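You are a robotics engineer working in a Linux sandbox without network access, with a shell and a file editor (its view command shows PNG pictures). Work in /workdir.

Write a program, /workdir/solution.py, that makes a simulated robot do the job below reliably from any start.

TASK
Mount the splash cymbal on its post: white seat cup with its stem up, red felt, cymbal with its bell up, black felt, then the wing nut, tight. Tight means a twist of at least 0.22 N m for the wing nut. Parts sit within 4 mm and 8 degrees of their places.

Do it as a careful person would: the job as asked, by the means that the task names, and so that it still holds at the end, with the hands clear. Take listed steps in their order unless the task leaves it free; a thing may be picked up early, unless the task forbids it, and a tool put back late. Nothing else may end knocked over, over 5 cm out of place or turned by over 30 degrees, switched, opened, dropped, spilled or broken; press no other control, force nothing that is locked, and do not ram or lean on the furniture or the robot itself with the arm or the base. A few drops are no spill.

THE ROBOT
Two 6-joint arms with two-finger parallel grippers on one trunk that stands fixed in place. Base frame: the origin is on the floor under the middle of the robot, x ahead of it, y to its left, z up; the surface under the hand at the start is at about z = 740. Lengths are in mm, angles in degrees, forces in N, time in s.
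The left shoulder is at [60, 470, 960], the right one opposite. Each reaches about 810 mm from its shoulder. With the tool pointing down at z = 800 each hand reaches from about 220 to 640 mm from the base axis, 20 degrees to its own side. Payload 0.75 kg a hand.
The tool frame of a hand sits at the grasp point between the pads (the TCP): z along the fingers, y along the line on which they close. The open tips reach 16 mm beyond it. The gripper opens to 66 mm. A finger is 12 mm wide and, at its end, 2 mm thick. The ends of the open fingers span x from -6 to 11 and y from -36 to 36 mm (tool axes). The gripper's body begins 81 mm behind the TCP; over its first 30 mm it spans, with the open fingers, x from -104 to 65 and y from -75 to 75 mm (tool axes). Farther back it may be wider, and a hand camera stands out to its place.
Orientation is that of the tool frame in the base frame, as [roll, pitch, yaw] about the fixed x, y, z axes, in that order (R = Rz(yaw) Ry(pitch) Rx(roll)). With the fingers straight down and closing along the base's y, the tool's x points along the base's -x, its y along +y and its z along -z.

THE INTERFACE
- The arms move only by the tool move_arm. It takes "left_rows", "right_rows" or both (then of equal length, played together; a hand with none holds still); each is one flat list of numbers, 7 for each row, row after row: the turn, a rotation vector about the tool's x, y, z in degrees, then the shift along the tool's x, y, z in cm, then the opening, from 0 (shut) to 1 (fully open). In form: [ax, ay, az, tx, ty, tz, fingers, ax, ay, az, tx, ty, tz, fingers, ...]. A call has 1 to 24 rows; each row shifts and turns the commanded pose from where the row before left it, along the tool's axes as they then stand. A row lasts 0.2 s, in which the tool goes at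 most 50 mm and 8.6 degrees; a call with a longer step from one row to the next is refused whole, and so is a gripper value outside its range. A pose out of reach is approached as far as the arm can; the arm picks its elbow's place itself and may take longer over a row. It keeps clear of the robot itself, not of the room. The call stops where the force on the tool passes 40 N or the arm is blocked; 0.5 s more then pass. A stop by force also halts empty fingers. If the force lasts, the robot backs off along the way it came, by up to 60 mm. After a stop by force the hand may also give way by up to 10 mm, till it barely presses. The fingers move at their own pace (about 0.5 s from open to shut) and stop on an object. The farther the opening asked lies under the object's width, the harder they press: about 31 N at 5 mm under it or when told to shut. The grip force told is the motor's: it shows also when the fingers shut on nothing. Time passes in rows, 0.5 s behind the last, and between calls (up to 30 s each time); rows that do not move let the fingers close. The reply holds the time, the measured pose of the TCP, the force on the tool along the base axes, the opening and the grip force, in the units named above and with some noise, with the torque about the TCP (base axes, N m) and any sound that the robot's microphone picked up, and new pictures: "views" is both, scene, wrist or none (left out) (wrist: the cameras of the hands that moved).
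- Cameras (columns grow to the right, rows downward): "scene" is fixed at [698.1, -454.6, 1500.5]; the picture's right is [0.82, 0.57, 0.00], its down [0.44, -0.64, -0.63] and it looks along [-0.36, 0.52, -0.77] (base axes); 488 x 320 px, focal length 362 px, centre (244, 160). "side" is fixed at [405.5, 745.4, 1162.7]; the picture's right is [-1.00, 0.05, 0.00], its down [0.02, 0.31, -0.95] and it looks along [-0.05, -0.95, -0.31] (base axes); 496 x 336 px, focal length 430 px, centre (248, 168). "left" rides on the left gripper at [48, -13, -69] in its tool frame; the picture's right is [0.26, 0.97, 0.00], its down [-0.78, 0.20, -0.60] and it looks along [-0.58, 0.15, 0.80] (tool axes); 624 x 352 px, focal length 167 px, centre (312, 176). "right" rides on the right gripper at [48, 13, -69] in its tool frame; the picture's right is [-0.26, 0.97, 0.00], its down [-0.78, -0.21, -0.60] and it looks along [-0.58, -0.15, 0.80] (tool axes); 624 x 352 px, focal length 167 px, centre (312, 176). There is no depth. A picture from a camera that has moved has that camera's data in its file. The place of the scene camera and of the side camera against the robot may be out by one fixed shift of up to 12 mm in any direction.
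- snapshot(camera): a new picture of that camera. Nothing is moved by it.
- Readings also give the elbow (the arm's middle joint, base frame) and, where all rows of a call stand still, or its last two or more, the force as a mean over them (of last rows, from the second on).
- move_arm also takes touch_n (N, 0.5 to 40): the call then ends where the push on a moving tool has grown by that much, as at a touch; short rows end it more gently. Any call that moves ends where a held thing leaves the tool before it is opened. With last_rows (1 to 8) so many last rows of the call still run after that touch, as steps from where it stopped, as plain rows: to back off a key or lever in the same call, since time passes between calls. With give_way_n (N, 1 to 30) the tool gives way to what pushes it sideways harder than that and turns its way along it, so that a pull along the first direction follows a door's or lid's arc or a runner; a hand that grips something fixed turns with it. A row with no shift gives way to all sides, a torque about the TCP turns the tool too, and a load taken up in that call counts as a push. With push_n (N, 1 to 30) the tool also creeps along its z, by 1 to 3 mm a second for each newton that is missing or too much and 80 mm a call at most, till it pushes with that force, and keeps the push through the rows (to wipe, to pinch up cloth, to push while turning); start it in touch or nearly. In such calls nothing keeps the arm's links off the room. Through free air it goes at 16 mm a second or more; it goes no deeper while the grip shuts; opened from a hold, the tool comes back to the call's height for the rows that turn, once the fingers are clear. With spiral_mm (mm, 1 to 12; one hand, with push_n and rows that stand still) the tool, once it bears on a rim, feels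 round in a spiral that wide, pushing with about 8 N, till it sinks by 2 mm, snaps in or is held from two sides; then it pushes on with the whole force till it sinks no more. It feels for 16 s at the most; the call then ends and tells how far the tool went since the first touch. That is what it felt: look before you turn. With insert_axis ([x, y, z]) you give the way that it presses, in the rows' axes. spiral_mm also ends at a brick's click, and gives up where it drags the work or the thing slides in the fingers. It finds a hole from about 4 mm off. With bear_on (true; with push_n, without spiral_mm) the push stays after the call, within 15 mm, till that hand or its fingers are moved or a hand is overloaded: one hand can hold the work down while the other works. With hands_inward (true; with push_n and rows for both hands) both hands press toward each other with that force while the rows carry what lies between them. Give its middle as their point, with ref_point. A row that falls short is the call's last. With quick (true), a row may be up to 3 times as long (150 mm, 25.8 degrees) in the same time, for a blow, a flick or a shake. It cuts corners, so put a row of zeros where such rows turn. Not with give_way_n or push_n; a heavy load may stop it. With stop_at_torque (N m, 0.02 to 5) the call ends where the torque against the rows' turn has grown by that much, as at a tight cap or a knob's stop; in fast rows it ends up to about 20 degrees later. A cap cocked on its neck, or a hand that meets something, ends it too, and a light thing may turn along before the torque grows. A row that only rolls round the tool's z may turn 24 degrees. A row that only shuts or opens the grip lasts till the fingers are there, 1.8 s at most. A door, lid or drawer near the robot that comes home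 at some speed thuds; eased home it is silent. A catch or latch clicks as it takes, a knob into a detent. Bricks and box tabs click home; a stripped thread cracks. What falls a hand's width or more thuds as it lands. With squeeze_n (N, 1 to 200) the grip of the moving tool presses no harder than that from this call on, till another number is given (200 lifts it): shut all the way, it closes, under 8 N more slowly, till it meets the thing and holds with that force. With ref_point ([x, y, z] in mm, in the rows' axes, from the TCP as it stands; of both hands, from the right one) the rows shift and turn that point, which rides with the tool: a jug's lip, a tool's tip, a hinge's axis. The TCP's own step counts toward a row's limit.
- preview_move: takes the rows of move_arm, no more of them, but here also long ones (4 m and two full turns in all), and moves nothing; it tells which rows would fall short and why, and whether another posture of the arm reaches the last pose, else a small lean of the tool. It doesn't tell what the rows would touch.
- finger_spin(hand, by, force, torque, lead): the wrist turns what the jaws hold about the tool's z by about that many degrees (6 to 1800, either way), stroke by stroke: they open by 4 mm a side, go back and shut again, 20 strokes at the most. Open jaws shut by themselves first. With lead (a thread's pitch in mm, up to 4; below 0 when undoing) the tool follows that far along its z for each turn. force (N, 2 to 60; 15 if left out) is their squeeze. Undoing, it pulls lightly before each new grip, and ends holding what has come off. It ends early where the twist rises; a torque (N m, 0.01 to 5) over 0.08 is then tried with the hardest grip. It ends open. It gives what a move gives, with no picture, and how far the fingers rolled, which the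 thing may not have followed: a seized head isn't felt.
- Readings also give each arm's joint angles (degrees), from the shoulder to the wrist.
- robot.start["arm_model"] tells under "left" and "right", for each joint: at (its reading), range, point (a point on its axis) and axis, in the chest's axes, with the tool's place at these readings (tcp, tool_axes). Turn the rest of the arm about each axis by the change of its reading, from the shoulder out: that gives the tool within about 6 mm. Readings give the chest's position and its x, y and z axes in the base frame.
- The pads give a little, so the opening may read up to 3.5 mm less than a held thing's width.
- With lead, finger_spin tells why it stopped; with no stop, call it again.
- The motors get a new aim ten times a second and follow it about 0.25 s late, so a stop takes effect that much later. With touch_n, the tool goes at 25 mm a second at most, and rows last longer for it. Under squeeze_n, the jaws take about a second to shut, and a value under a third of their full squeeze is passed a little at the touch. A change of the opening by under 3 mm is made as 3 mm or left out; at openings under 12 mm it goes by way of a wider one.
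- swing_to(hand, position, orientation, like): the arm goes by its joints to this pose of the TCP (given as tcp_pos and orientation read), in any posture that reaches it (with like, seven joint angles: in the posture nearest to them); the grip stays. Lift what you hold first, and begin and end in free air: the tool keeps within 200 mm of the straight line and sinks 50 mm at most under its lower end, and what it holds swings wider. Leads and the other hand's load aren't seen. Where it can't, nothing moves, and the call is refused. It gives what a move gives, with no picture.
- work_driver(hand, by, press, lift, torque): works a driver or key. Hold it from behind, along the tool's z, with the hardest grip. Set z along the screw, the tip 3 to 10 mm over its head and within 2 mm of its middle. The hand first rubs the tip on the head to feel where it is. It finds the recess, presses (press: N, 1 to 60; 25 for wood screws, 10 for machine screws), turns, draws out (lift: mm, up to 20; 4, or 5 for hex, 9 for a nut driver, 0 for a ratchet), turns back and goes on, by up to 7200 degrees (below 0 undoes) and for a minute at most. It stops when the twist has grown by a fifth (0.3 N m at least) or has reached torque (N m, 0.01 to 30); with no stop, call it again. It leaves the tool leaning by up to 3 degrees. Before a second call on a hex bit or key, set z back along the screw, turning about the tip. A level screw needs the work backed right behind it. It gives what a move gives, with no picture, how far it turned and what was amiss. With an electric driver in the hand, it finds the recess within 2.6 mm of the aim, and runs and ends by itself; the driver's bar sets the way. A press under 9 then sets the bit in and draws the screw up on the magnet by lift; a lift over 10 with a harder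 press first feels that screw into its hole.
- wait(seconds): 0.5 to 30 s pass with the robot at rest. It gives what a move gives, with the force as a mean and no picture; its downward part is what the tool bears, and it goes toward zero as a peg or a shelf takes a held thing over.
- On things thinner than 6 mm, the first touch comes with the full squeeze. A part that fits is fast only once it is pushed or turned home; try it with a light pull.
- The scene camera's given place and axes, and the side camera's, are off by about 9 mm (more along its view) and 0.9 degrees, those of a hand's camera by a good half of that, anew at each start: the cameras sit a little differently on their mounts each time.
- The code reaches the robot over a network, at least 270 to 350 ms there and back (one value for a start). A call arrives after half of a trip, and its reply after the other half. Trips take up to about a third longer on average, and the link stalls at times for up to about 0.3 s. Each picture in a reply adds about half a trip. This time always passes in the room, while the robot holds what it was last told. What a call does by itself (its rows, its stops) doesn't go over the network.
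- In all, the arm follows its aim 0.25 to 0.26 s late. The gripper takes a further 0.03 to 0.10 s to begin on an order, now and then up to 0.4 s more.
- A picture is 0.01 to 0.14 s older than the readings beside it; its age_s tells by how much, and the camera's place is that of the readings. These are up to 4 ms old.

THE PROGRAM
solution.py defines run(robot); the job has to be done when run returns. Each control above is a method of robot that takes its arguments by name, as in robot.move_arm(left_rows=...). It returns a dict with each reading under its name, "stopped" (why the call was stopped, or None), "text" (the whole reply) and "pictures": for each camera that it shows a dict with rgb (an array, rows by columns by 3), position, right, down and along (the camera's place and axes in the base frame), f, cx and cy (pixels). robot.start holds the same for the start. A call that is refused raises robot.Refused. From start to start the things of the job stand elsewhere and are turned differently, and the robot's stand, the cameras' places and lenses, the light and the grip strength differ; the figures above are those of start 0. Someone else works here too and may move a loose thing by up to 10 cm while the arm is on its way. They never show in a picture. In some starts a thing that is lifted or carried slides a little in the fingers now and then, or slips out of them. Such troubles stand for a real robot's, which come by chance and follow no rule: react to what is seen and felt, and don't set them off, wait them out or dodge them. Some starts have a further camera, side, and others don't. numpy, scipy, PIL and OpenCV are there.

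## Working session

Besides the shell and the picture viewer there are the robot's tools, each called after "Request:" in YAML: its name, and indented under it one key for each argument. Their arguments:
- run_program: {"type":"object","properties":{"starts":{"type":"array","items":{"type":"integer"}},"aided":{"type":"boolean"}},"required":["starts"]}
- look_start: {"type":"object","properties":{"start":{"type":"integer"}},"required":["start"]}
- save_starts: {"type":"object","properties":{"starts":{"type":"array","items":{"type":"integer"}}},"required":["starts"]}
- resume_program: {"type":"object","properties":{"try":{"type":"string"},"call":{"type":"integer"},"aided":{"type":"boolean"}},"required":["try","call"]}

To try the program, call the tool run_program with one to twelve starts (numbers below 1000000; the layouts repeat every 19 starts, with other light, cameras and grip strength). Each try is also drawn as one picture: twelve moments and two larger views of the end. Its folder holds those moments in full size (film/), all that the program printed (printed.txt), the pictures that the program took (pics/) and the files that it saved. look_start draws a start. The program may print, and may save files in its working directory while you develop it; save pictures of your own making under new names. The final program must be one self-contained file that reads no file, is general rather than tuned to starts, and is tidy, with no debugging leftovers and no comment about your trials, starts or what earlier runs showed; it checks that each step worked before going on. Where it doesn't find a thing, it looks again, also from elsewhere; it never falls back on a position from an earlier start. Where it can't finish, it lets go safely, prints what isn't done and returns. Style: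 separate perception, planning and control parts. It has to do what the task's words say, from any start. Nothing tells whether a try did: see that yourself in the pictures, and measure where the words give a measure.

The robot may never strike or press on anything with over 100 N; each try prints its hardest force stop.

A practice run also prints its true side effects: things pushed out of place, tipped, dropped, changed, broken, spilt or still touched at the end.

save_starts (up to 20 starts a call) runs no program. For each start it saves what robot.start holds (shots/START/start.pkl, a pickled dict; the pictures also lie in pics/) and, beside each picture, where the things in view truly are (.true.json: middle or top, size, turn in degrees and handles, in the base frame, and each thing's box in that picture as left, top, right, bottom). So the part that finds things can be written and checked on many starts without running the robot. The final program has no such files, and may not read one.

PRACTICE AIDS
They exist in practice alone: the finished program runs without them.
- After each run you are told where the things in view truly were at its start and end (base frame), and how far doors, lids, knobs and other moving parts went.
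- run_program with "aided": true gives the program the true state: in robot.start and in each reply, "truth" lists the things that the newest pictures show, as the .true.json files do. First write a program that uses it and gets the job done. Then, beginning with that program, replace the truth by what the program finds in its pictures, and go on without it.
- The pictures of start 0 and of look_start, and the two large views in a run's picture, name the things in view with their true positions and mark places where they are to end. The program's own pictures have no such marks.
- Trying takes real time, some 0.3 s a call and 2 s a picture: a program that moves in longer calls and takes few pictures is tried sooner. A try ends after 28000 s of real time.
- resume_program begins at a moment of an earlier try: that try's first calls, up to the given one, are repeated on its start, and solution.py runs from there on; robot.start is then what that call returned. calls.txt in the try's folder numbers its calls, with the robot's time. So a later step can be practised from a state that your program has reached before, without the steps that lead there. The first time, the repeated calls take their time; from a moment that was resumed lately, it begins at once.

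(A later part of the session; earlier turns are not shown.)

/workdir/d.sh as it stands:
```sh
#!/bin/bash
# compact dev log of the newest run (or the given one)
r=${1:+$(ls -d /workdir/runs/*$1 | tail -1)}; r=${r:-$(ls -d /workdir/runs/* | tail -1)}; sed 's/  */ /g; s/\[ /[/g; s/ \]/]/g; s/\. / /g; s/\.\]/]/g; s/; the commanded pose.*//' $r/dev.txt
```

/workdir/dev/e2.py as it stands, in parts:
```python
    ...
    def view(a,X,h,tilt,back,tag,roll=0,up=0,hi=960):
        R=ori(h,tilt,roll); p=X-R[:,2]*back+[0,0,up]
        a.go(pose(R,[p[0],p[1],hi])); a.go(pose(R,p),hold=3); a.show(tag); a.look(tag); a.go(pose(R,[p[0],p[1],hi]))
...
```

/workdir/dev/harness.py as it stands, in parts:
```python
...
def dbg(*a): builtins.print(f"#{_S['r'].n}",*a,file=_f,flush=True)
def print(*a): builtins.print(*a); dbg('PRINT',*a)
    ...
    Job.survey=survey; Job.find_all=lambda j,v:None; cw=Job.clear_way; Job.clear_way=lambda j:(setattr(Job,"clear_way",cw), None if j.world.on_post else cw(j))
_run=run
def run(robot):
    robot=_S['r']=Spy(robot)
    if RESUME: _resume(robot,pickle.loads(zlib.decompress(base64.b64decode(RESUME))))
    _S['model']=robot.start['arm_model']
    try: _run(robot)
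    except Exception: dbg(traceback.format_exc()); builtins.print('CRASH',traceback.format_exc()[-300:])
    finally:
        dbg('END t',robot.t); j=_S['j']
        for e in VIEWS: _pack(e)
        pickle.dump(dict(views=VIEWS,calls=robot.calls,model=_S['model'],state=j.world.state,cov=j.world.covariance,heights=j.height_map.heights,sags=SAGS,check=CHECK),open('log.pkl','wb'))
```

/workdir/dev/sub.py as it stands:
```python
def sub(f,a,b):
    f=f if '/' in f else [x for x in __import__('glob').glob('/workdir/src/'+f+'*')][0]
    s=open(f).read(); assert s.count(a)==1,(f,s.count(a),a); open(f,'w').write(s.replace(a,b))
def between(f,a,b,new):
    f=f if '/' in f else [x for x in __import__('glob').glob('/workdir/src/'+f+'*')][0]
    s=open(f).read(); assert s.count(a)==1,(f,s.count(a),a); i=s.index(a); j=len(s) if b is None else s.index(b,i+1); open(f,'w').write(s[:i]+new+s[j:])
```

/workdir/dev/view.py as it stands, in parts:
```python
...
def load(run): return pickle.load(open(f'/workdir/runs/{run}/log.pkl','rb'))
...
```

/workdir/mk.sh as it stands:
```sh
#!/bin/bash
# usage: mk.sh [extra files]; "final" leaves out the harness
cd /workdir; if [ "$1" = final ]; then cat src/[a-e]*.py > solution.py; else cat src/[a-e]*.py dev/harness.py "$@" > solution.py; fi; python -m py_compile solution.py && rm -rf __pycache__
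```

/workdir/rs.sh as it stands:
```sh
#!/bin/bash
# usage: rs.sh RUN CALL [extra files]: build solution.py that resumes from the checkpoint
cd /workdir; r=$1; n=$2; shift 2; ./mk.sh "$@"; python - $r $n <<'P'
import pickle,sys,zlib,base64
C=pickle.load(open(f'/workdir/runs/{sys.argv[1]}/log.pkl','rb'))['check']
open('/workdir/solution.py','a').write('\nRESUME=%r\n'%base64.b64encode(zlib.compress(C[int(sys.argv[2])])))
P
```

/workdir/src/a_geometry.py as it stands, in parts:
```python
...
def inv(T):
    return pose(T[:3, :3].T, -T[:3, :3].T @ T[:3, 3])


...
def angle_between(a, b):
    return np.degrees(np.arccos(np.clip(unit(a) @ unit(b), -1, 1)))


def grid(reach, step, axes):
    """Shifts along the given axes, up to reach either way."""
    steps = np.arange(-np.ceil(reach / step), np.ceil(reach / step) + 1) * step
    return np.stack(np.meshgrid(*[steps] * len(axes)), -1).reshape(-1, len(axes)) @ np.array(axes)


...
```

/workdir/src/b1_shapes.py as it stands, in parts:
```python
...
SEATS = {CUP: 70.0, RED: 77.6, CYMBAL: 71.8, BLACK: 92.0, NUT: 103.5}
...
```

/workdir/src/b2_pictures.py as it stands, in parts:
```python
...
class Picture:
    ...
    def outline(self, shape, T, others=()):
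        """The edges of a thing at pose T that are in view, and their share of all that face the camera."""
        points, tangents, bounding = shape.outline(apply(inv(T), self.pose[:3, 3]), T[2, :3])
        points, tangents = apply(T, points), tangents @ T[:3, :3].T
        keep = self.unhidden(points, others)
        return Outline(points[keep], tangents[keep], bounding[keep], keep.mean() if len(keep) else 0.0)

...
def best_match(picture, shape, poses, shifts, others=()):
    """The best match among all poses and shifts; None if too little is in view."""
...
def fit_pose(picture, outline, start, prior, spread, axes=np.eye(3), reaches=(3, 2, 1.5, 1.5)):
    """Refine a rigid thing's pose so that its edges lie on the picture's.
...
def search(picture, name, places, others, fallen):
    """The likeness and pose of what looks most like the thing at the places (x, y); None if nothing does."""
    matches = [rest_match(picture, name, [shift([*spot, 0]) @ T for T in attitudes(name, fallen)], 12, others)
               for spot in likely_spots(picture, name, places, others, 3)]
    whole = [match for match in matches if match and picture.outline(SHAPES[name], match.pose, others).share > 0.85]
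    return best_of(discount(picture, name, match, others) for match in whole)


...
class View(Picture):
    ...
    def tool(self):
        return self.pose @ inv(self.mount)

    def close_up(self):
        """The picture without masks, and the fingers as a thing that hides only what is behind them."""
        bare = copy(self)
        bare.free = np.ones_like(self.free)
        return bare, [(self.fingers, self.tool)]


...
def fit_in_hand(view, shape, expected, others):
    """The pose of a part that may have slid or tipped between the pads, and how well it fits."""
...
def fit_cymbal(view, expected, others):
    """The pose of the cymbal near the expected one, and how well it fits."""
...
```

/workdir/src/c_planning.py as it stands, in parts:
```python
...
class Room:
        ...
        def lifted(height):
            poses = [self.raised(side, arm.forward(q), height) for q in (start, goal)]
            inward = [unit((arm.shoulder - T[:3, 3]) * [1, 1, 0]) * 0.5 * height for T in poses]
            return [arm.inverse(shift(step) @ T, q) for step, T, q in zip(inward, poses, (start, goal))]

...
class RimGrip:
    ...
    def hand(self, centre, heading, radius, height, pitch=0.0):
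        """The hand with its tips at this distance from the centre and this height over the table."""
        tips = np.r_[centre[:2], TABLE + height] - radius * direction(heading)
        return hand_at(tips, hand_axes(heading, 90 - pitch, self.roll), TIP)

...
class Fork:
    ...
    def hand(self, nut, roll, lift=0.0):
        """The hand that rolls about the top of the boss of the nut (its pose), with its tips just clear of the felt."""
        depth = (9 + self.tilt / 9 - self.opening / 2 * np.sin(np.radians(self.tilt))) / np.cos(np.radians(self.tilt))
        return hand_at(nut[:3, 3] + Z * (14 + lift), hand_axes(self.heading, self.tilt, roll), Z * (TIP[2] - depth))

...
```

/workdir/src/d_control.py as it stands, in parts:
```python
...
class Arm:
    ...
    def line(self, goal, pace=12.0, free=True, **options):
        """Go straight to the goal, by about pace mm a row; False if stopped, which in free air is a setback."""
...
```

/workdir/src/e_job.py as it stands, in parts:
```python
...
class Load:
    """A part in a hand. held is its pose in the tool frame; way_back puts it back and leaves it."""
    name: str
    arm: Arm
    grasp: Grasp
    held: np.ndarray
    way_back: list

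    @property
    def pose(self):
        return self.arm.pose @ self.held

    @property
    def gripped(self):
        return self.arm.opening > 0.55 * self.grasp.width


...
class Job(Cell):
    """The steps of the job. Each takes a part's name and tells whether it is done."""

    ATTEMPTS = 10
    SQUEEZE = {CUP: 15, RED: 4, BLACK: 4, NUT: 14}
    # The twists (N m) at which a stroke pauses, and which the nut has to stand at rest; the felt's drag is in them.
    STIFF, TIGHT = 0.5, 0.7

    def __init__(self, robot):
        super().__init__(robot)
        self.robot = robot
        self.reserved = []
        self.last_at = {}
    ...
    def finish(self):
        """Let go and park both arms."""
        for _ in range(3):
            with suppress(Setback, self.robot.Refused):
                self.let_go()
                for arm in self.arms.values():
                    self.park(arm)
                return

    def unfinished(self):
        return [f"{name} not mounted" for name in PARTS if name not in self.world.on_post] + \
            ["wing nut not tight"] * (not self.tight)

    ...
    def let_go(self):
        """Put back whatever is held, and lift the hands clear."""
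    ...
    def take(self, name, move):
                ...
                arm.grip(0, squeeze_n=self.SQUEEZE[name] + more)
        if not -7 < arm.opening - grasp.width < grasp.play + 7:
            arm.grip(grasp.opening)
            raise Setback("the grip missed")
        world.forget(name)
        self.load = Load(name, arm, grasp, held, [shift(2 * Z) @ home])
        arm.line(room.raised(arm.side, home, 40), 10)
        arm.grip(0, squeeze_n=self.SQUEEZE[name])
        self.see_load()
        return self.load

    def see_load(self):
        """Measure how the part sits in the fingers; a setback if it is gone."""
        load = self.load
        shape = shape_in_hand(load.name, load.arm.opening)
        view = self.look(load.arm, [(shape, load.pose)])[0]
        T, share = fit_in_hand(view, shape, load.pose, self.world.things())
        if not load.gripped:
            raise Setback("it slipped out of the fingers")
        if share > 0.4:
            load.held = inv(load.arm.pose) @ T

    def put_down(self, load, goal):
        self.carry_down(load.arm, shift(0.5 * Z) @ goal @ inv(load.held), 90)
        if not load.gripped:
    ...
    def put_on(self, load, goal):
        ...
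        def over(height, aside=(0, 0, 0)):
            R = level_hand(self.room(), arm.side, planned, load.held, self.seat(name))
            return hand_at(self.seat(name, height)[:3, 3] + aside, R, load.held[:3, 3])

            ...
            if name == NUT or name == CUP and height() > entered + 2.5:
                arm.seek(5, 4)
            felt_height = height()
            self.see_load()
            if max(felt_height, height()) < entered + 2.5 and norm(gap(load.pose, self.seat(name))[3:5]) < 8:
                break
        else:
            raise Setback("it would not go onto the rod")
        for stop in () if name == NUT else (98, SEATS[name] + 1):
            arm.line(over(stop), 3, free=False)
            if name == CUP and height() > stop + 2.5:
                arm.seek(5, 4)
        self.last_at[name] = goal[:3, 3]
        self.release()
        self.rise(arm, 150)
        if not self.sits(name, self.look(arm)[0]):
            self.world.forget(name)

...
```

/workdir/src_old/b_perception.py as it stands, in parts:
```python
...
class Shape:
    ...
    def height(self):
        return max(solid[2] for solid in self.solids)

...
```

```bash
cd /workdir && python - <<'E'
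import sys; sys.path.insert(0,'dev')
from sub import *
between('b2','def fit_in_hand(','def fit_cymbal(','''def fit_in_hand(view, shape, expected, others):
    """The pose of a part that may have slid or tipped between the pads, and how well it fits."""
    bare, fingers = view.close_up()
    axes, others = view.tool[:3, :3], fingers + others
    match = best_match(bare, shape, [expected], grid(8, 0.7, axes.T[::2]), others)
    fits = [fit_pose(bare, lambda T: bare.outline(shape, T, others), start, expected, [2, 8, 2, 3, 0.7, 3], axes, (5, 3, 2, 1.5))
            for start in (expected, match.pose if match else expected)]
    return max(fits, key=lambda fit: fit[1])


''')
E
for r in runs/05[6-9]* runs/06[0-6]*; do b=$(basename $r); [ -f $r/dev.txt ] && ./d.sh $b | grep -E " hand |STEP" | sed "s/^/$b /"; done | python -c "
import sys,re,collections
first=None; out=collections.defaultdict(list)
for l in sys.stdin:
    if 'STEP' in l: first=None; continue
    m=re.search(r'(\S+) #(\d+) hand (\w+ \w+) ([\d.]+) d.*true .* t(\d+) z.* op ([\d.]+)',l)
    if not m: continue
    run,n,name,s,t,op=m.groups(); s=float(s); t=int(t); op=float(op)
    if first is None: first=(s,t); continue
    if s<0.5 or s/first[0]<0.7 or abs(t-first[1])>15: print(run,n,name,s,'first',first[0],'ratio %.2f'%(s/first[0]),'tilt',first[1],t,'op',op)
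"
```

```text
056_start63 881 wing nut 0.54 first 0.66 ratio 0.82 tilt 90 123 op 45.7
057_start72 102 seat cup 0.45 first 0.76 ratio 0.59 tilt 0 23 op 38.2
057_start72 104 seat cup 0.45 first 0.76 ratio 0.59 tilt 0 18 op 38.2
058_start77 94 seat cup 0.46 first 0.62 ratio 0.74 tilt 0 14 op 39.0
058_start82 287 wing nut 0.72 first 0.72 ratio 1.00 tilt 90 0 op 20.4
058_start82 293 wing nut 0.59 first 0.72 ratio 0.82 tilt 90 4 op 20.4
058_start82 299 wing nut 0.65 first 0.72 ratio 0.90 tilt 90 0 op 20.4
059_start80 65 wing nut 0.49 first 0.47 ratio 1.04 tilt 90 90 op 46.1
059_start83 202 red felt 0.5 first 0.82 ratio 0.61 tilt 0 90 op 10.8
059_start83 225 red felt 0.76 first 0.82 ratio 0.93 tilt 0 90 op 34.4
059_start83 252 red felt 0.81 first 0.82 ratio 0.99 tilt 0 180 op 33.9
059_start83 256 red felt 0.84 first 0.82 ratio 1.02 tilt 0 179 op 33.9
059_start83 260 red felt 0.86 first 0.82 ratio 1.05 tilt 0 176 op 33.9
059_start83 262 red felt 0.8 first 0.82 ratio 0.98 tilt 0 175 op 33.9
059_start83 267 red felt 0.83 first 0.82 ratio 1.01 tilt 0 176 op 33.9
059_start83 441 wing nut 0.63 first 0.77 ratio 0.82 tilt 1 124 op 13.8
059_start83 468 wing nut 0.68 first 0.77 ratio 0.88 tilt 1 92 op 46.2
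059_start83 505 wing nut 0.67 first 0.77 ratio 0.87 tilt 1 20 op 20.6
059_start84 152 seat cup 0.35 first 0.74 ratio 0.47 tilt 0 91 op 37.4
059_start84 154 seat cup 0.4 first 0.74 ratio 0.54 tilt 0 81 op 37.4
059_start84 161 seat cup 0.34 first 0.74 ratio 0.46 tilt 0 66 op 37.4
060_start80 131 seat cup 0.31 first 0.67 ratio 0.46 tilt 1 50 op 37.4
060_start85 102 wing nut 0.71 first 0.69 ratio 1.03 tilt 90 125 op 46.1
060_start85 210 wing nut 0.25 first 0.69 ratio 0.36 tilt 90 90 op 38.6
060_start85 249 wing nut 0.37 first 0.69 ratio 0.54 tilt 90 90 op 38.1
060_start86 74 wing nut 0.69 first 0.58 ratio 1.19 tilt 90 125 op 46.2
060_start86 96 wing nut 0.49 first 0.58 ratio 0.84 tilt 90 90 op 14.1
060_start86 250 red felt 0.95 first 0.92 ratio 1.03 tilt 0 179 op 32.2
060_start86 254 red felt 0.86 first 0.92 ratio 0.93 tilt 0 179 op 32.2
060_start86 257 red felt 0.92 first 0.92 ratio 1.00 tilt 0 178 op 32.2
060_start87 136 seat cup 0.86 first 0.65 ratio 1.32 tilt 1 120 op 39.3
061_start89 336 wing nut 0.32 first 0.57 ratio 0.56 tilt 0 180 op 20.2
061_start89 340 wing nut 0.41 first 0.57 ratio 0.72 tilt 0 175 op 20.2
061_start89 347 wing nut 0.47 first 0.57 ratio 0.82 tilt 0 177 op 19.4
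064_start89 330 wing nut 0.71 first 0.62 ratio 1.15 tilt 179 96 op 46.1
064_start89 356 wing nut 0.66 first 0.62 ratio 1.06 tilt 179 1 op 20.5
064_start89 362 wing nut 0.64 first 0.62 ratio 1.03 tilt 179 2 op 20.5
064_start89 367 wing nut 0.61 first 0.62 ratio 0.98 tilt 179 0 op 20.5
065_start111 283 wing nut 0.65 first 0.68 ratio 0.96 tilt 0 90 op 13.7
065_start111 306 wing nut 0.74 first 0.68 ratio 1.09 tilt 0 90 op 46.0
065_start113 234 wing nut 0.49 first 0.63 ratio 0.78 tilt 1 9 op 20.5
066_start117 322 black felt 0.32 first 0.48 ratio 0.67 tilt 0 0 op 0.0
066_start117 344 black felt 0.36 first 0.48 ratio 0.75 tilt 0 0 op 0.0
066_start117 366 black felt 0.42 first 0.48 ratio 0.88 tilt 0 0 op 0.0
066_start117 390 seat cup 0.28 first 0.75 ratio 0.37 tilt 2 27 op 37.4
066_start117 392 seat cup 0.38 first 0.75 ratio 0.51 tilt 2 31 op 37.4
066_start117 397 seat cup 0.26 first 0.75 ratio 0.35 tilt 2 49 op 37.4
066_start117 399 seat cup 0.32 first 0.75 ratio 0.43 tilt 2 53 op 37.4
066_start117 406 seat cup 0.37 first 0.75 ratio 0.49 tilt 2 77 op 37.4
066_start117 408 seat cup 0.36 first 0.75 ratio 0.48 tilt 2 83 op 37.4
066_start117 414 seat cup 0.37 first 0.75 ratio 0.49 tilt 2 80 op 37.4
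066_start117 416 seat cup 0.27 first 0.75 ratio 0.36 tilt 2 83 op 37.4
066_start117 421 seat cup 0.33 first 0.75 ratio 0.44 tilt 2 83 op 37.4
066_start117 423 seat cup 0.23 first 0.75 ratio 0.31 tilt 2 84 op 37.2
066_start117 428 seat cup 0.33 first 0.75 ratio 0.44 tilt 2 81 op 37.2
066_start117 452 seat cup 0.76 first 0.75 ratio 1.01 tilt 2 121 op 39.3
066_start117 475 seat cup 0.8 first 0.75 ratio 1.07 tilt 2 120 op 39.3
```

```bash
cd /workdir && python - <<'E'
import sys; sys.path.insert(0,'dev')
from sub import *
sub('e','''    """A part in a hand. held is its pose in the tool frame; way_back puts it back and leaves it."""''',
'''    """A part in a hand. held is its pose in the tool frame; way_back puts it back and leaves it.

    clarity is how well its outline fitted the picture when it had just been lifted.
    """''')
sub('e','''    way_back: list

''','''    way_back: list
    clarity: float = 0.0

''')
sub('e','''        self.see_load()
        return self.load
''','''        self.load.clarity = self.see_load()
        return self.load
''')
sub('e','''        """Measure how the part sits in the fingers; a setback if it is gone."""''','''        """Measure how the part sits in the fingers and tell how well that fits; a setback if it is gone."""''')
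sub('e','''            load.held = inv(load.arm.pose) @ T

    def put_down''','''            load.held = inv(load.arm.pose) @ T
        return share

    def put_down''')
sub('e','''            self.see_load()
            if angle_between((over(135) @ load.held)[:3, 2], Z) > 12:
''','''            if self.see_load() < 0.57 * load.clarity or angle_between((over(135) @ load.held)[:3, 2], Z) > 12:
''')
E
cat > dev/x_cup.py <<'E'
Job.SQUEEZE[CUP]=200
E
tail -3 runs/066_start117/calls.txt; sed -n 364,368p runs/066_start117/calls.txt | cut -c1-150; ./rs.sh 066_start117 366 dev/x_cup.py dev/x_end.py; cat dev/x_end.py; grep -n "SQUEEZE" -r src_old | head -5
```

```text
906 1462.4 s move_arm
907 1463.4 s move_arm
908 1465.7 s swing_to
364 587.3 s swing_to
365 588.3 s move_arm
366 588.6 s snapshot
367 592.7 s swing_to
368 595.0 s move_arm
_mc=Job.mount_cymbal
def mount_cymbal(j,n):
    r=_mc(j,n)
    if r: raise Deadlock('test end')
Job.mount_cymbal=mount_cymbal
```

Request:
resume_program:
  try: "066_start117"
  call: 366
  aided: true

```text
start 117: the program ran to its end; ended at 826 s after 140 calls; force stops 0; side effects: none; picture: runs/067_start117/film.png
truly, at the start (base frame, mm): seat cup middle [486.0, -194.0, 756.0], turned 142.0 degrees; red cymbal felt middle [512.0, -323.0, 746.0], turned -65.0 degrees; splash cymbal middle [398.0, 133.0, 794.0], turned -108.0 degrees; black cymbal felt middle [581.0, -127.0, 746.0], turned 35.0 degrees; wing nut middle [364.0, -281.0, 750.0], turned 54.0 degrees; cymbal rest middle [398.0, 133.0, 775.0], turned -108.0 degrees; brass base plate middle [450.0, -465.0, 761.0], turned -90.0 degrees; plate rest middle [450.0, -465.0, 747.0], turned -90.0 degrees; pickup cover middle [555.0, -465.0, 748.0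], turned -93.0 degrees; pickup leaflet middle [724.0, -380.0, 873.0], turned -90.0 degrees; white spacer middle [430.0, -605.0, 747.0], turned -90.0 degrees; amplifier leaflet middle [696.0, 170.0, 873.0], turned 90.0 degrees
truly, at the end (base frame, mm): seat cup middle [510.0, -51.0, 826.0], turned -171.0 degrees; red cymbal felt middle [510.0, -50.0, 824.0], turned 99.0 degrees; splash cymbal middle [510.0, -52.0, 822.0], turned -116.0 degrees; black cymbal felt middle [316.0, -269.0, 746.0], turned 133.0 degrees; wing nut middle [313.0, -176.0, 753.0], turned -179.0 degrees; brass base plate middle [450.0, -465.0, 761.0], turned -90.0 degrees; white spacer middle [430.0, -605.0, 747.0], turned -90.0 degrees; pickup cover middle [555.0, -465.0, 748.0], turned -93.0 degrees
Stopped: test end. Not done: black felt not mounted, wing nut not mounted, wing nut not tight.
```

```bash
cd /workdir && ./d.sh 067_start117 | grep -E "STEP|PRINT|PLAN|grip|hand|seek|contact|!" | cut -c1-170 | head -50
```

```text
#366 PLAN cymbal right 90 70 60 3
#366 PLAN cymbal right 90 70 60 3
#366 STEP wing nut make_ready
#366 PLAN wing nut right 0 w20 t16 h-179 at [307.5 -176] -> post t16 h70
#375 PLAN black felt right 61 w14L t54 h6 at [674.7 -102] -> (array([310., -270]), 'up') t54 h96
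#383 move r contact [664.4 -102.6 758.8] miss [0.2 0.3 -0 -1 0.6 -0.2] F [-5.3 -5.1 3]
#384 grip 35.4
#386 grip 35.1
#387 hand black felt 0.78 d [-0.3 -0.9 -0.2 -0.6 -0.5 1.6] [674.8 -103.2 783.1] y0 t1 true [676 -103 783] y29 t0 z37 op 35.1
#396 move r contact [310.7 -280.7 759.4] miss [-0.1 0 0.4 -0 0.2 -0.5] F [-3.2 -1.1 3.8]
#401 PLAN black felt right 0 w33 t16 h160 at [311.1 -267.8] -> post t16 h70
#401 STEP seat cup mount
#401 PLAN seat cup right 0 w37 t15 h0 at [482.8 -193.9] -> post t15 h40
#409 move r contact [482.7 -193.8 759.3] miss [-0.1 -0.2 -0.1 0.3 -0 0.6] F [-3.1 -2.2 0.7]
#410 grip 37.1
#412 grip 37.1
#413 hand seat cup 0.69 d [0.3 0.1 -0.5 1.1 0 0.1] [481.5 -194 794.6] y0 t1 true [485 -195 795] y142 t0 z38 op 37.1
#417 hand seat cup 0.70 d [-0.4 -0.1 -0.4 -0 -0 0.1] [507.9 -48.7 889.8] y41 t0 true [511 -49 890] y-178 t0 z134 op 37.2
#419 move r contact [507.8 -48.5 876.4] miss [0.3 -0.1 -0.2 0 0.4 3.7] F [0.6 0.7 9.8]
#420 ! move_arm stopped in row 4 (right hand): it sank and bears again, or is held from two sides; the com the right tool went since the first touch: [-0.8, -0.8, -46.4]
#421 seek [506.8 -49.3 829.5]
#422 hand seat cup 0.74 d [-0.7 0.6 0.6 0.1 -0.1 -0.2] [507 -49.8 825.8] y41 t2 true [510 -50 826] y-176 t1 z70 op 37.1
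#423 move r contact [506.6 -48.9 857.1] miss [-0.4 0 0.1 -0.9 -0.2 -0.5] F [-0.3 -2 -2.5]
#424 move r contact [507.3 -49 832.2] miss [0.1 0.2 -0.2 -0.2 -0.4 1.7] F [1.4 1 1.6]
#427 STEP red felt mount
#427 PLAN red felt right 0 w33 t15 h-90 at [508.1 -323.4] -> post t15 h40
#437 move r contact [510.2 -322.2 761.8] miss [0.2 -0.4 -0.1 2.2 0.6 1.7] F [-2.4 0.2 1.5]
#438 grip 34.5
#440 grip 32.9
#441 hand red felt 0.87 d [-0 -0.3 -0.3 -0.6 -0.3 0.5] [509.2 -324 785.9] y-90 t0 true [513 -323 787] y-64 t0 z41 op 32.9
#447 hand red felt 0.82 d [-0.1 -0.3 -0.1 0 -0 0.1] [507.1 -48.4 881.2] y40 t0 true [510 -49 882] y66 t0 z136 op 32.9
#449 move r contact [505 -49 869.1] miss [0.2 0.2 0.1 -0.7 1.1 -0.1] F [1.9 2 1.5]
#450 hand red felt 0.83 d [-0.3 0.5 -0.2 0.1 0 -0.2] [506.8 -48.1 852.9] y41 t1 true [509 -49 854] y66 t1 z108 op 32.9
#451 move r contact [505.7 -49.8 860.4] miss [-0 -0.1 -0.1 0 0.4 0.3] F [7.9 5.7 -0.3]
#452 move r contact [505.4 -49.2 840.3] miss [0 0.2 0.2 -0.2 1 -0.3] F [1.4 0.7 2.2]
#455 STEP cymbal mount_cymbal
#464 PLAN cymbal right 90 70 60 3
#464 PLAN cymbal right 90 70 60 3
#476 move r contact [378.2 76.9 792] miss [-0.2 0.1 -0 -0.6 -1.2 -1.3] F [-2.7 -4.2 1.8]
#477 grip 15.7
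#478 move r contact [380 75.4 812] miss [-0.2 0.3 -0.2 2 -0.7 1.8] F [1.6 2.1 2.2]
#479 grip 1.6
#489 move r contact [478.8 -108.6 842.1] miss [-0.6 0.6 0 -0.9 -0.8 -2.1] F [-3.3 -0.4 2]
#492 move r contact [480.3 -109.3 834.4] miss [-0.5 0.4 -0.2 0.3 -1.5 -1.6] F [-2.7 -0.4 2.4]
#495 move r contact [480.7 -108.4 831.6] miss [0 -0 -0.2 0.7 -0.4 1.5] F [-3 -1.3 3.1]
#500 PRINT Stopped: test end Not done: black felt not mounted, wing nut not mounted, wing nut not tight.
```

```bash
cd /workdir && python - <<'E'
import sys; sys.path.insert(0,'dev')
from sub import *
sub('e','SQUEEZE = {CUP: 15,','SQUEEZE = {CUP: 30,')
sub('e','''        for stop in () if name == NUT else (98, SEATS[name] + 1):
            arm.line(over(stop), 3, free=False)
''','''        for stop in () if name == NUT else (98, SEATS[name] + 1):
            if height() > stop:
                arm.line(over(stop), 3, free=False)
''')
between('e','def run(robot):',None,'''def run(robot):
    job = Job(robot)
    try:
        job.run()
    except Exception as problem:
        print(f"Stopped: {problem}. Not done: {', '.join(job.unfinished())}.")
    job.finish()
''')
sub('e','''            with suppress(Setback, self.robot.Refused):
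                self.let_go()''','''            with suppress(Exception):
                self.let_go()''')
s=open('dev/harness.py').read()
s=s.replace("_run=run\n","""_jr=Job.run
def _jr2(j):
    try: _jr(j)
    except (Deadlock,Setback): raise
    except Exception: dbg('Error',traceback.format_exc()); raise
Job.run=_jr2
_run=run
""")
open('dev/harness.py','w').write(s)
E
./mk.sh
```

```text
(no output)
```

Request:
run_program:
  starts: [118,119,120,121,122,123,124,126,129,144]
  aided: true

```text
start 118: the program ran to its end; ended at 1015 s after 465 calls; force stops 1, the hardest at 58 N; side effects: none; picture: runs/068_start118/film.png
truly, at the start (base frame, mm): seat cup middle [487.0, 168.0, 756.0], turned 114.0 degrees; red cymbal felt middle [587.0, -141.0, 746.0], turned 157.0 degrees; splash cymbal middle [450.0, 50.0, 794.0], turned -75.0 degrees; black cymbal felt middle [391.0, -307.0, 746.0], turned -177.0 degrees; wing nut middle [417.0, -55.0, 750.0], turned 54.0 degrees; cymbal rest middle [450.0, 50.0, 775.0], turned -75.0 degrees; amplifier leaflet middle [696.0, 170.0, 873.0], turned 90.0 degrees; brass base plate middle [450.0, -465.0, 761.0], turned -90.0 degrees
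truly, at the end (base frame, mm): seat cup middle [510.0, -50.0, 826.0], turned 168.0 degrees; red cymbal felt middle [511.0, -50.0, 824.0], turned 132.0 degrees; splash cymbal middle [510.0, -51.0, 822.0], turned -69.0 degrees; black cymbal felt middle [510.0, -50.0, 838.0], turned -60.0 degrees; wing nut middle [510.0, -50.0, 856.0], turned 127.0 degrees; brass base plate middle [450.0, -465.0, 761.0], turned -90.0 degrees; white spacer middle [430.0, -605.0, 747.0], turned -90.0 degrees; pickup cover middle [555.0, -465.0, 748.0], turned -93.0 degrees

start 119: the program ran to its end; ended at 1090 s after 500 calls; force stops 0; side effects: none; picture: runs/068_start119/film.png
truly, at the start (base frame, mm): seat cup middle [457.0, 167.0, 756.0], turned -30.0 degrees; red cymbal felt middle [537.0, -55.0, 746.0], turned -101.0 degrees; splash cymbal middle [501.0, 327.0, 794.0], turned -87.0 degrees; black cymbal felt middle [447.0, 44.0, 746.0], turned 51.0 degrees; wing nut middle [560.0, 163.0, 750.0], turned -52.0 degrees; cymbal rest middle [501.0, 327.0, 775.0], turned -87.0 degrees
truly, at the end (base frame, mm): seat cup middle [560.0, 99.0, 826.0], turned -18.0 degrees; red cymbal felt middle [560.0, 99.0, 824.0], turned 147.0 degrees; splash cymbal middle [560.0, 99.0, 822.0], turned -73.0 degrees; black cymbal felt middle [561.0, 99.0, 838.0], turned -12.0 degrees; wing nut middle [560.0, 100.0, 856.0], turned -24.0 degrees; white spacer middle [480.0, -455.0, 747.0], turned -90.0 degrees; cymbal rest middle [500.0, 328.0, 775.0], turned -87.0 degrees; brass base plate middle [500.0, -315.0, 761.0], turned -90.0 degrees
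red felt: it is no longer where it was; trying again

start 120: the program ran to its end; ended at 980 s after 442 calls; force stops 0; side effects: none; picture: runs/068_start120/film.png
truly, at the start (base frame, mm): seat cup middle [503.0, -126.0, 756.0], turned -46.0 degrees; red cymbal felt middle [537.0, -196.0, 746.0], turned -68.0 degrees; splash cymbal middle [391.0, 102.0, 794.0], turned -91.0 degrees; black cymbal felt middle [392.0, -21.0, 746.0], turned 133.0 degrees; wing nut middle [384.0, -120.0, 750.0], turned -50.0 degrees; cymbal rest middle [391.0, 102.0, 775.0], turned -91.0 degrees
truly, at the end (base frame, mm): seat cup middle [509.0, -50.0, 826.0], turned -95.0 degrees; red cymbal felt middle [509.0, -50.0, 824.0], turned -14.0 degrees; splash cymbal middle [509.0, -50.0, 822.0], turned -90.0 degrees; black cymbal felt middle [508.0, -50.0, 838.0], turned 175.0 degrees; wing nut middle [510.0, -50.0, 856.0], turned -47.0 degrees; brass base plate middle [450.0, -465.0, 761.0], turned -90.0 degrees; white spacer middle [430.0, -605.0, 747.0], turned -90.0 degrees; pickup cover middle [555.0, -465.0, 748.0], turned -93.0 degrees

start 121: the program ran to its end; ended at 1024 s after 456 calls; force stops 0; side effects: none; picture: runs/068_start121/film.png
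truly, at the start (base frame, mm): seat cup middle [303.0, -231.0, 756.0], turned -98.0 degrees; red cymbal felt middle [585.0, -128.0, 746.0], turned -28.0 degrees; splash cymbal middle [435.0, 131.0, 794.0], turned -124.0 degrees; black cymbal felt middle [386.0, -86.0, 746.0], turned 70.0 degrees; wing nut middle [365.0, -226.0, 750.0], turned 172.0 degrees; cymbal rest middle [435.0, 131.0, 775.0], turned -124.0 degrees; brass base plate middle [450.0, -465.0, 761.0], turned -90.0 degrees; amplifier leaflet middle [696.0, 170.0, 873.0], turned 90.0 degrees
truly, at the end (base frame, mm): seat cup middle [510.0, -50.0, 826.0], turned 87.0 degrees; red cymbal felt middle [510.0, -50.0, 824.0], turned -73.0 degrees; splash cymbal middle [509.0, -51.0, 822.0], turned -136.0 degrees; black cymbal felt middle [511.0, -51.0, 838.0], turned 26.0 degrees; wing nut middle [510.0, -50.0, 857.0], turned 178.0 degrees; brass base plate middle [450.0, -465.0, 761.0], turned -90.0 degrees; white spacer middle [430.0, -605.0, 747.0], turned -90.0 degrees; pickup cover middle [555.0, -465.0, 748.0], turned -93.0 degrees
wing nut: stopped in row 5 (right hand): the held thing left the tool; the commanded pose is now the measured one; trying again
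wing nut: stopped in row 5 (right hand): the held thing left the tool; the commanded pose is now the measured one; trying again

start 122: the program ran to its end; ended at 1113 s after 505 calls; force stops 0; side effects: none; picture: runs/068_start122/film.png
truly, at the start (base frame, mm): seat cup middle [599.0, 33.0, 756.0], turned -119.0 degrees; red cymbal felt middle [504.0, -110.0, 746.0], turned 108.0 degrees; splash cymbal middle [429.0, 313.0, 794.0], turned -126.0 degrees; black cymbal felt middle [537.0, 188.0, 746.0], turned -50.0 degrees; wing nut middle [396.0, 138.0, 750.0], turned 88.0 degrees; cymbal rest middle [429.0, 313.0, 775.0], turned -126.0 degrees; brass base plate middle [450.0, -315.0, 761.0], turned -90.0 degrees; pickup cover middle [555.0, -315.0, 748.0], turned -93.0 degrees
truly, at the end (base frame, mm): seat cup middle [510.0, 100.0, 826.0], turned -86.0 degrees; red cymbal felt middle [510.0, 100.0, 824.0], turned 148.0 degrees; splash cymbal middle [510.0, 101.0, 822.0], turned -117.0 degrees; black cymbal felt middle [510.0, 100.0, 838.0], turned 45.0 degrees; wing nut middle [510.0, 100.0, 856.0], turned -106.0 degrees; white spacer middle [430.0, -455.0, 747.0], turned -90.0 degrees; cymbal rest middle [428.0, 314.0, 775.0], turned -126.0 degrees; brass base plate middle [450.0, -315.0, 761.0], turned -90.0 degrees; pickup cover middle [555.0, -315.0, 748.0], turned -93.0 degrees

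start 123: the program ran to its end; ended at 1124 s after 496 calls; force stops 1, the hardest at 238 N; side effects: none; picture: runs/068_start123/film.png
truly, at the start (base frame, mm): seat cup middle [475.0, -286.0, 756.0], turned -122.0 degrees; red cymbal felt middle [363.0, -40.0, 746.0], turned 60.0 degrees; splash cymbal middle [436.0, 119.0, 794.0], turned -103.0 degrees; black cymbal felt middle [424.0, -46.0, 746.0], turned 175.0 degrees; wing nut middle [469.0, -144.0, 750.0], turned -148.0 degrees; cymbal rest middle [436.0, 119.0, 775.0], turned -103.0 degrees; amplifier leaflet middle [696.0, 170.0, 873.0], turned 90.0 degrees
truly, at the end (base frame, mm): seat cup middle [511.0, -50.0, 826.0], turned -7.0 degrees; red cymbal felt middle [511.0, -50.0, 824.0], turned 104.0 degrees; splash cymbal middle [510.0, -51.0, 822.0], turned -105.0 degrees; black cymbal felt middle [510.0, -49.0, 837.0], turned -95.0 degrees; wing nut middle [510.0, -50.0, 856.0], turned -165.0 degrees; brass base plate middle [450.0, -465.0, 761.0], turned -90.0 degrees; white spacer middle [430.0, -605.0, 747.0], turned -90.0 degrees; pickup cover middle [555.0, -465.0, 748.0], turned -93.0 degrees

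start 124: the program ran to its end; ended at 1014 s after 432 calls; force stops 0; side effects: none; picture: runs/068_start124/film.png
truly, at the start (base frame, mm): seat cup middle [475.0, -29.0, 756.0], turned -168.0 degrees; red cymbal felt middle [437.0, -123.0, 746.0], turned 44.0 degrees; splash cymbal middle [386.0, 237.0, 794.0], turned -105.0 degrees; black cymbal felt middle [518.0, -149.0, 746.0], turned -63.0 degrees; wing nut middle [357.0, -26.0, 750.0], turned 26.0 degrees; cymbal rest middle [386.0, 237.0, 775.0], turned -105.0 degrees; brass base plate middle [450.0, -365.0, 761.0], turned -90.0 degrees; pickup cover middle [555.0, -365.0, 748.0], turned -93.0 degrees; pickup leaflet middle [724.0, -280.0, 873.0], turned -90.0 degrees; white spacer middle [430.0, -505.0, 747.0], turned -90.0 degrees
truly, at the end (base frame, mm): seat cup middle [510.0, 50.0, 826.0], turned -131.0 degrees; red cymbal felt middle [510.0, 51.0, 824.0], turned 90.0 degrees; splash cymbal middle [510.0, 51.0, 822.0], turned -115.0 degrees; black cymbal felt middle [510.0, 51.0, 838.0], turned -13.0 degrees; wing nut middle [510.0, 50.0, 856.0], turned -110.0 degrees; white spacer middle [430.0, -505.0, 747.0], turned -90.0 degrees; brass base plate middle [450.0, -365.0, 761.0], turned -90.0 degrees; cymbal rest middle [386.0, 238.0, 775.0], turned -105.0 degrees; pickup cover middle [555.0, -365.0, 748.0], turned -93.0 degrees

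start 126: the program ran to its end; ended at 1075 s after 472 calls; force stops 0; side effects: none; picture: runs/068_start126/film.png
truly, at the start (base frame, mm): seat cup middle [477.0, 91.0, 756.0], turned -12.0 degrees; red cymbal felt middle [575.0, 138.0, 746.0], turned -35.0 degrees; splash cymbal middle [352.0, 319.0, 794.0], turned -8.0 degrees; black cymbal felt middle [384.0, 3.0, 746.0], turned -98.0 degrees; wing nut middle [554.0, 238.0, 750.0], turned 116.0 degrees; cymbal rest middle [352.0, 319.0, 775.0], turned -8.0 degrees; amplifier leaflet middle [443.0, 542.0, 873.0], turned 135.0 degrees
truly, at the end (base frame, mm): seat cup middle [467.0, 255.0, 826.0], turned 61.0 degrees; red cymbal felt middle [467.0, 255.0, 824.0], turned 114.0 degrees; splash cymbal middle [467.0, 256.0, 821.0], turned 77.0 degrees; black cymbal felt middle [467.0, 254.0, 837.0], turned 132.0 degrees; wing nut middle [467.0, 255.0, 856.0], turned -37.0 degrees; amplifier leaflet middle [443.0, 542.0, 873.0], turned 135.0 degrees; cymbal rest middle [352.0, 319.0, 775.0], turned -8.0 degrees

start 129: the program ran to its end; ended at 1045 s after 459 calls; force stops 0; side effects: none; picture: runs/068_start129/film.png
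truly, at the start (base frame, mm): seat cup middle [415.0, 145.0, 756.0], turned -88.0 degrees; red cymbal felt middle [431.0, 11.0, 746.0], turned 23.0 degrees; splash cymbal middle [469.0, 250.0, 794.0], turned -122.0 degrees; black cymbal felt middle [319.0, -160.0, 746.0], turned 13.0 degrees; wing nut middle [438.0, -69.0, 750.0], turned 33.0 degrees; cymbal rest middle [469.0, 250.0, 775.0], turned -122.0 degrees; amplifier leaflet middle [696.0, 270.0, 873.0], turned 90.0 degrees; brass base plate middle [450.0, -365.0, 761.0], turned -90.0 degrees
truly, at the end (base frame, mm): seat cup middle [510.0, 49.0, 826.0], turned -176.0 degrees; red cymbal felt middle [510.0, 50.0, 824.0], turned -17.0 degrees; splash cymbal middle [511.0, 50.0, 822.0], turned -156.0 degrees; black cymbal felt middle [509.0, 50.0, 838.0], turned -179.0 degrees; wing nut middle [510.0, 50.0, 857.0], turned 112.0 degrees; white spacer middle [430.0, -505.0, 747.0], turned -90.0 degrees; brass base plate middle [450.0, -365.0, 761.0], turned -90.0 degrees; cymbal rest middle [469.0, 251.0, 775.0], turned -123.0 degrees; pickup cover middle [555.0, -365.0, 748.0], turned -93.0 degrees

start 144: the program ran to its end; ended at 1177 s after 516 calls; force stops 1, the hardest at 73 N; side effects: none; picture: runs/068_start144/film.png
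truly, at the start (base frame, mm): seat cup middle [425.0, -221.0, 756.0], turned 179.0 degrees; red cymbal felt middle [416.0, -61.0, 746.0], turned -175.0 degrees; splash cymbal middle [538.0, 202.0, 794.0], turned -84.0 degrees; black cymbal felt middle [429.0, -151.0, 746.0], turned -163.0 degrees; wing nut middle [494.0, 73.0, 750.0], turned -152.0 degrees; cymbal rest middle [538.0, 202.0, 775.0], turned -84.0 degrees
truly, at the end (base frame, mm): seat cup middle [560.0, 0.0, 826.0], turned -100.0 degrees; red cymbal felt middle [561.0, -1.0, 824.0], turned 163.0 degrees; splash cymbal middle [561.0, -1.0, 822.0], turned -155.0 degrees; black cymbal felt middle [561.0, 0.0, 838.0], turned -134.0 degrees; wing nut middle [560.0, 0.0, 857.0], turned 142.0 degrees; brass base plate middle [500.0, -415.0, 761.0], turned -90.0 degrees; pickup cover middle [605.0, -415.0, 748.0], turned -93.0 degrees
```

```bash
cd /workdir && for s in 123 118 144; do echo == $s; ./d.sh 068_start$s | grep -n -B7 -A4 -E "! .*(force|N\b)" | grep -vE "look" | cut -c1-260 | tail -22; done
```

```text
== 123
269-#454 stroke r False from -57 -10:0.01 38:0.02 87:0.06 135:0.03 155:0.11 off [-2.2 3.2 4.8]
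271-#455 onpost wing nut 0.36 [-1.1 -1 -0.9] y114 t2 true [510 -50 857] y-66 t0 z104
272-#461 ! move_arm stopped in row 16 (right hand): the torque grew by the amount asked
273-#462 move r contact [507 -50.1 863.7] miss [-0.1 0 0.6 -1.2 -0 -2.9] F [6.1 6 -1]
274-#473 ! move_arm stopped in row 4 (right hand): the held thing left the tool
275-#474 move r contact [509.2 -51.6 867.9] miss [-0.3 0.2 0 1 -1.5 1.2] F [-9.5 -10.9 3.6]
276:#475 ! move_arm stopped in row 19 (right hand): the force on the tool passed its limit at 238 N (the readi
277:#476 ! move_arm stopped in row 9 (right hand): the force on the tool changed by as much as was asked; the 
278-#476 move r contact [510 -46.6 877.4] miss [1.5 -0.1 -3.8 1.9 3.4 10.8] F [-6 -4.3 -1.4]
279-#480 stroke r False from -60 -13:0.05 14:-0.02! 7:0.01 9:-0.03 11:0.01 13:0.02 15:0.03 17:0.07 19:0.03 21:0.05 23:0.14 24:0.26 32:0.03! 58:-0.03! 102:0.01 149:0.07 off [3.6 5.8 14.3]
281-#481 onpost wing nut 0.36 [-0.8 -1 0] y14 t1 true [510 -50 856] y-166 t0 z104
== 118
257-#417 onpost wing nut 0.32 [-0.5 -1.3 -1] y110 t2 true [510 -50 857] y110 t0 z104
258-#428 stroke r False from -58 -9:0.04 39:0.03 87:0.07 135:0.10 155:0.09 off [-2.4 0.2 -0.1]
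260-#429 onpost wing nut 0.33 [-1.2 -0.8 -1.5] y110 t1 true [510 -50 856] y-69 t0 z104
261-#436 ! move_arm stopped in row 19 (right hand): the held thing left the tool
262-#437 move r contact [506.1 -54.5 863.3] miss [-0.4 0.4 0 -0.4 -0.5 -3.3] F [-6.4 -6.6 0.4]
263:#438 ! move_arm stopped in row 7 (right hand): the force on the tool passed its limit at 58 N (the reading
264-#439 move r contact [506 -54.1 863.4] miss [-0.3 0.1 0 -0.5 -0.2 -3.2] F [2.7 3.2 -0.1]
265-#440 ! move_arm stopped in row 13 (right hand): the torque grew by the amount asked
266-#441 move r contact [505.9 -53.8 865.5] miss [0.2 0.5 -0.3 -0.6 0.2 -1.1] F [-1.7 -1 -2]
267-#451 ! move_arm stopped in row 1 (right hand): the held thing left the tool
== 144
223-#332 onpost wing nut 0.46 [-0.3 1.1 4.5] y118 t1 true [560 0 862] y-61 t0 z109
224-#343 stroke r False from -67 -19:0.02 29:0.06 77:0.06 125:0.05 154:0.12 off [-1.6 3.2 3.1]
226-#344 onpost wing nut 0.42 [1 0.6 4] y120 t3 true [560 0 861] y127 t0 z108
227-#355 stroke r False from -71 -23:0.09 25:0.07 73:0.08 121:0.04 155:-0.02 off [-1 3.5 5.6]
229-#356 onpost wing nut 0.41 [1 -1.1 2.9] y99 t4 true [560 0 860] y-71 t0 z108
230:#360 ! move_arm stopped in row 1 (right hand): the force on the tool passed its limit at 73 N (the reading
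231:#364 ! move_arm stopped in row 12 (right hand): the force on the tool changed by as much as was asked; the
232-#364 move r contact [566.1 -7.3 877.7] miss [0.9 0.4 -1.8 4.4 -4.5 7.5] F [-7.3 -5.2 6]
233-#367 stroke r False from -53 -6:0.05 43:0.09 90:0.39 131:0.03 off [2.6 -4.1 6.3]
235-#368 onpost wing nut 0.35 [-2.4 0.6 3.4] y142 t2 true [560 0 860] y144 t0 z107
```

```bash
cd /workdir && sed -n '/^class Fork/,$p' src/c_planning.py
```

```text
class Fork:
    """The fingers stand on either side of the nut's boss and push its wings round as the hand rolls."""
    side: str
    heading: float
    tilt: float

    # The roll by which the fingers are past the wings when they touch them, and that at a stroke's end.
    CONTACT, LAST_ROLL = 42.0, 155.0

    @property
    def opening(self):
        return 23.5 + 11 * np.sin(np.radians(self.tilt))

    def hand(self, nut, roll, lift=0.0):
        """The hand that rolls about the top of the boss of the nut (its pose), with its tips just clear of the felt."""
        depth = (9 + self.tilt / 9 - self.opening / 2 * np.sin(np.radians(self.tilt))) / np.cos(np.radians(self.tilt))
        return hand_at(nut[:3, 3] + Z * (14 + lift), hand_axes(self.heading, self.tilt, roll), Z * (TIP[2] - depth))

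    def roll(self, T):
        """The roll at which the hand's x axis lies along that of the pose T."""
        return heading_of(T[:3, 0] @ hand_axes(self.heading, self.tilt))

    def first_roll(self, nut):
        """The roll at which the fingers can close in just behind the wings."""
        return self.LAST_ROLL - 210 + wrap(self.roll(nut) + 10 - self.LAST_ROLL + 210, 180)

    def sweep(self, nut):
        return [self.hand(nut, 0, 45)] + [self.hand(nut, roll) for roll in (0, -75, -145, -75, 0, 75, self.LAST_ROLL)]


def plan_forks(nut, room):
    """The most upright fork of the better placed arm, and that of the other arm if it is nearly as good."""
    options = []
    for side in SIDES:
        heading = heading_of(nut[:3, 3] - room.world.kinematics[side].shoulder)
        forks = [Fork(side, heading, tilt) for tilt in range(0, 42)]
        costs = room.cost(side, np.array([fork.sweep(nut) for fork in forks]), FULL_OPENING) + np.arange(42) / 2
        options.append((costs.min(), forks[np.argmin(costs)]))
    options.sort(key=lambda option: option[0])
    return [fork for cost, fork in options if cost < options[0][0] + 5]
```

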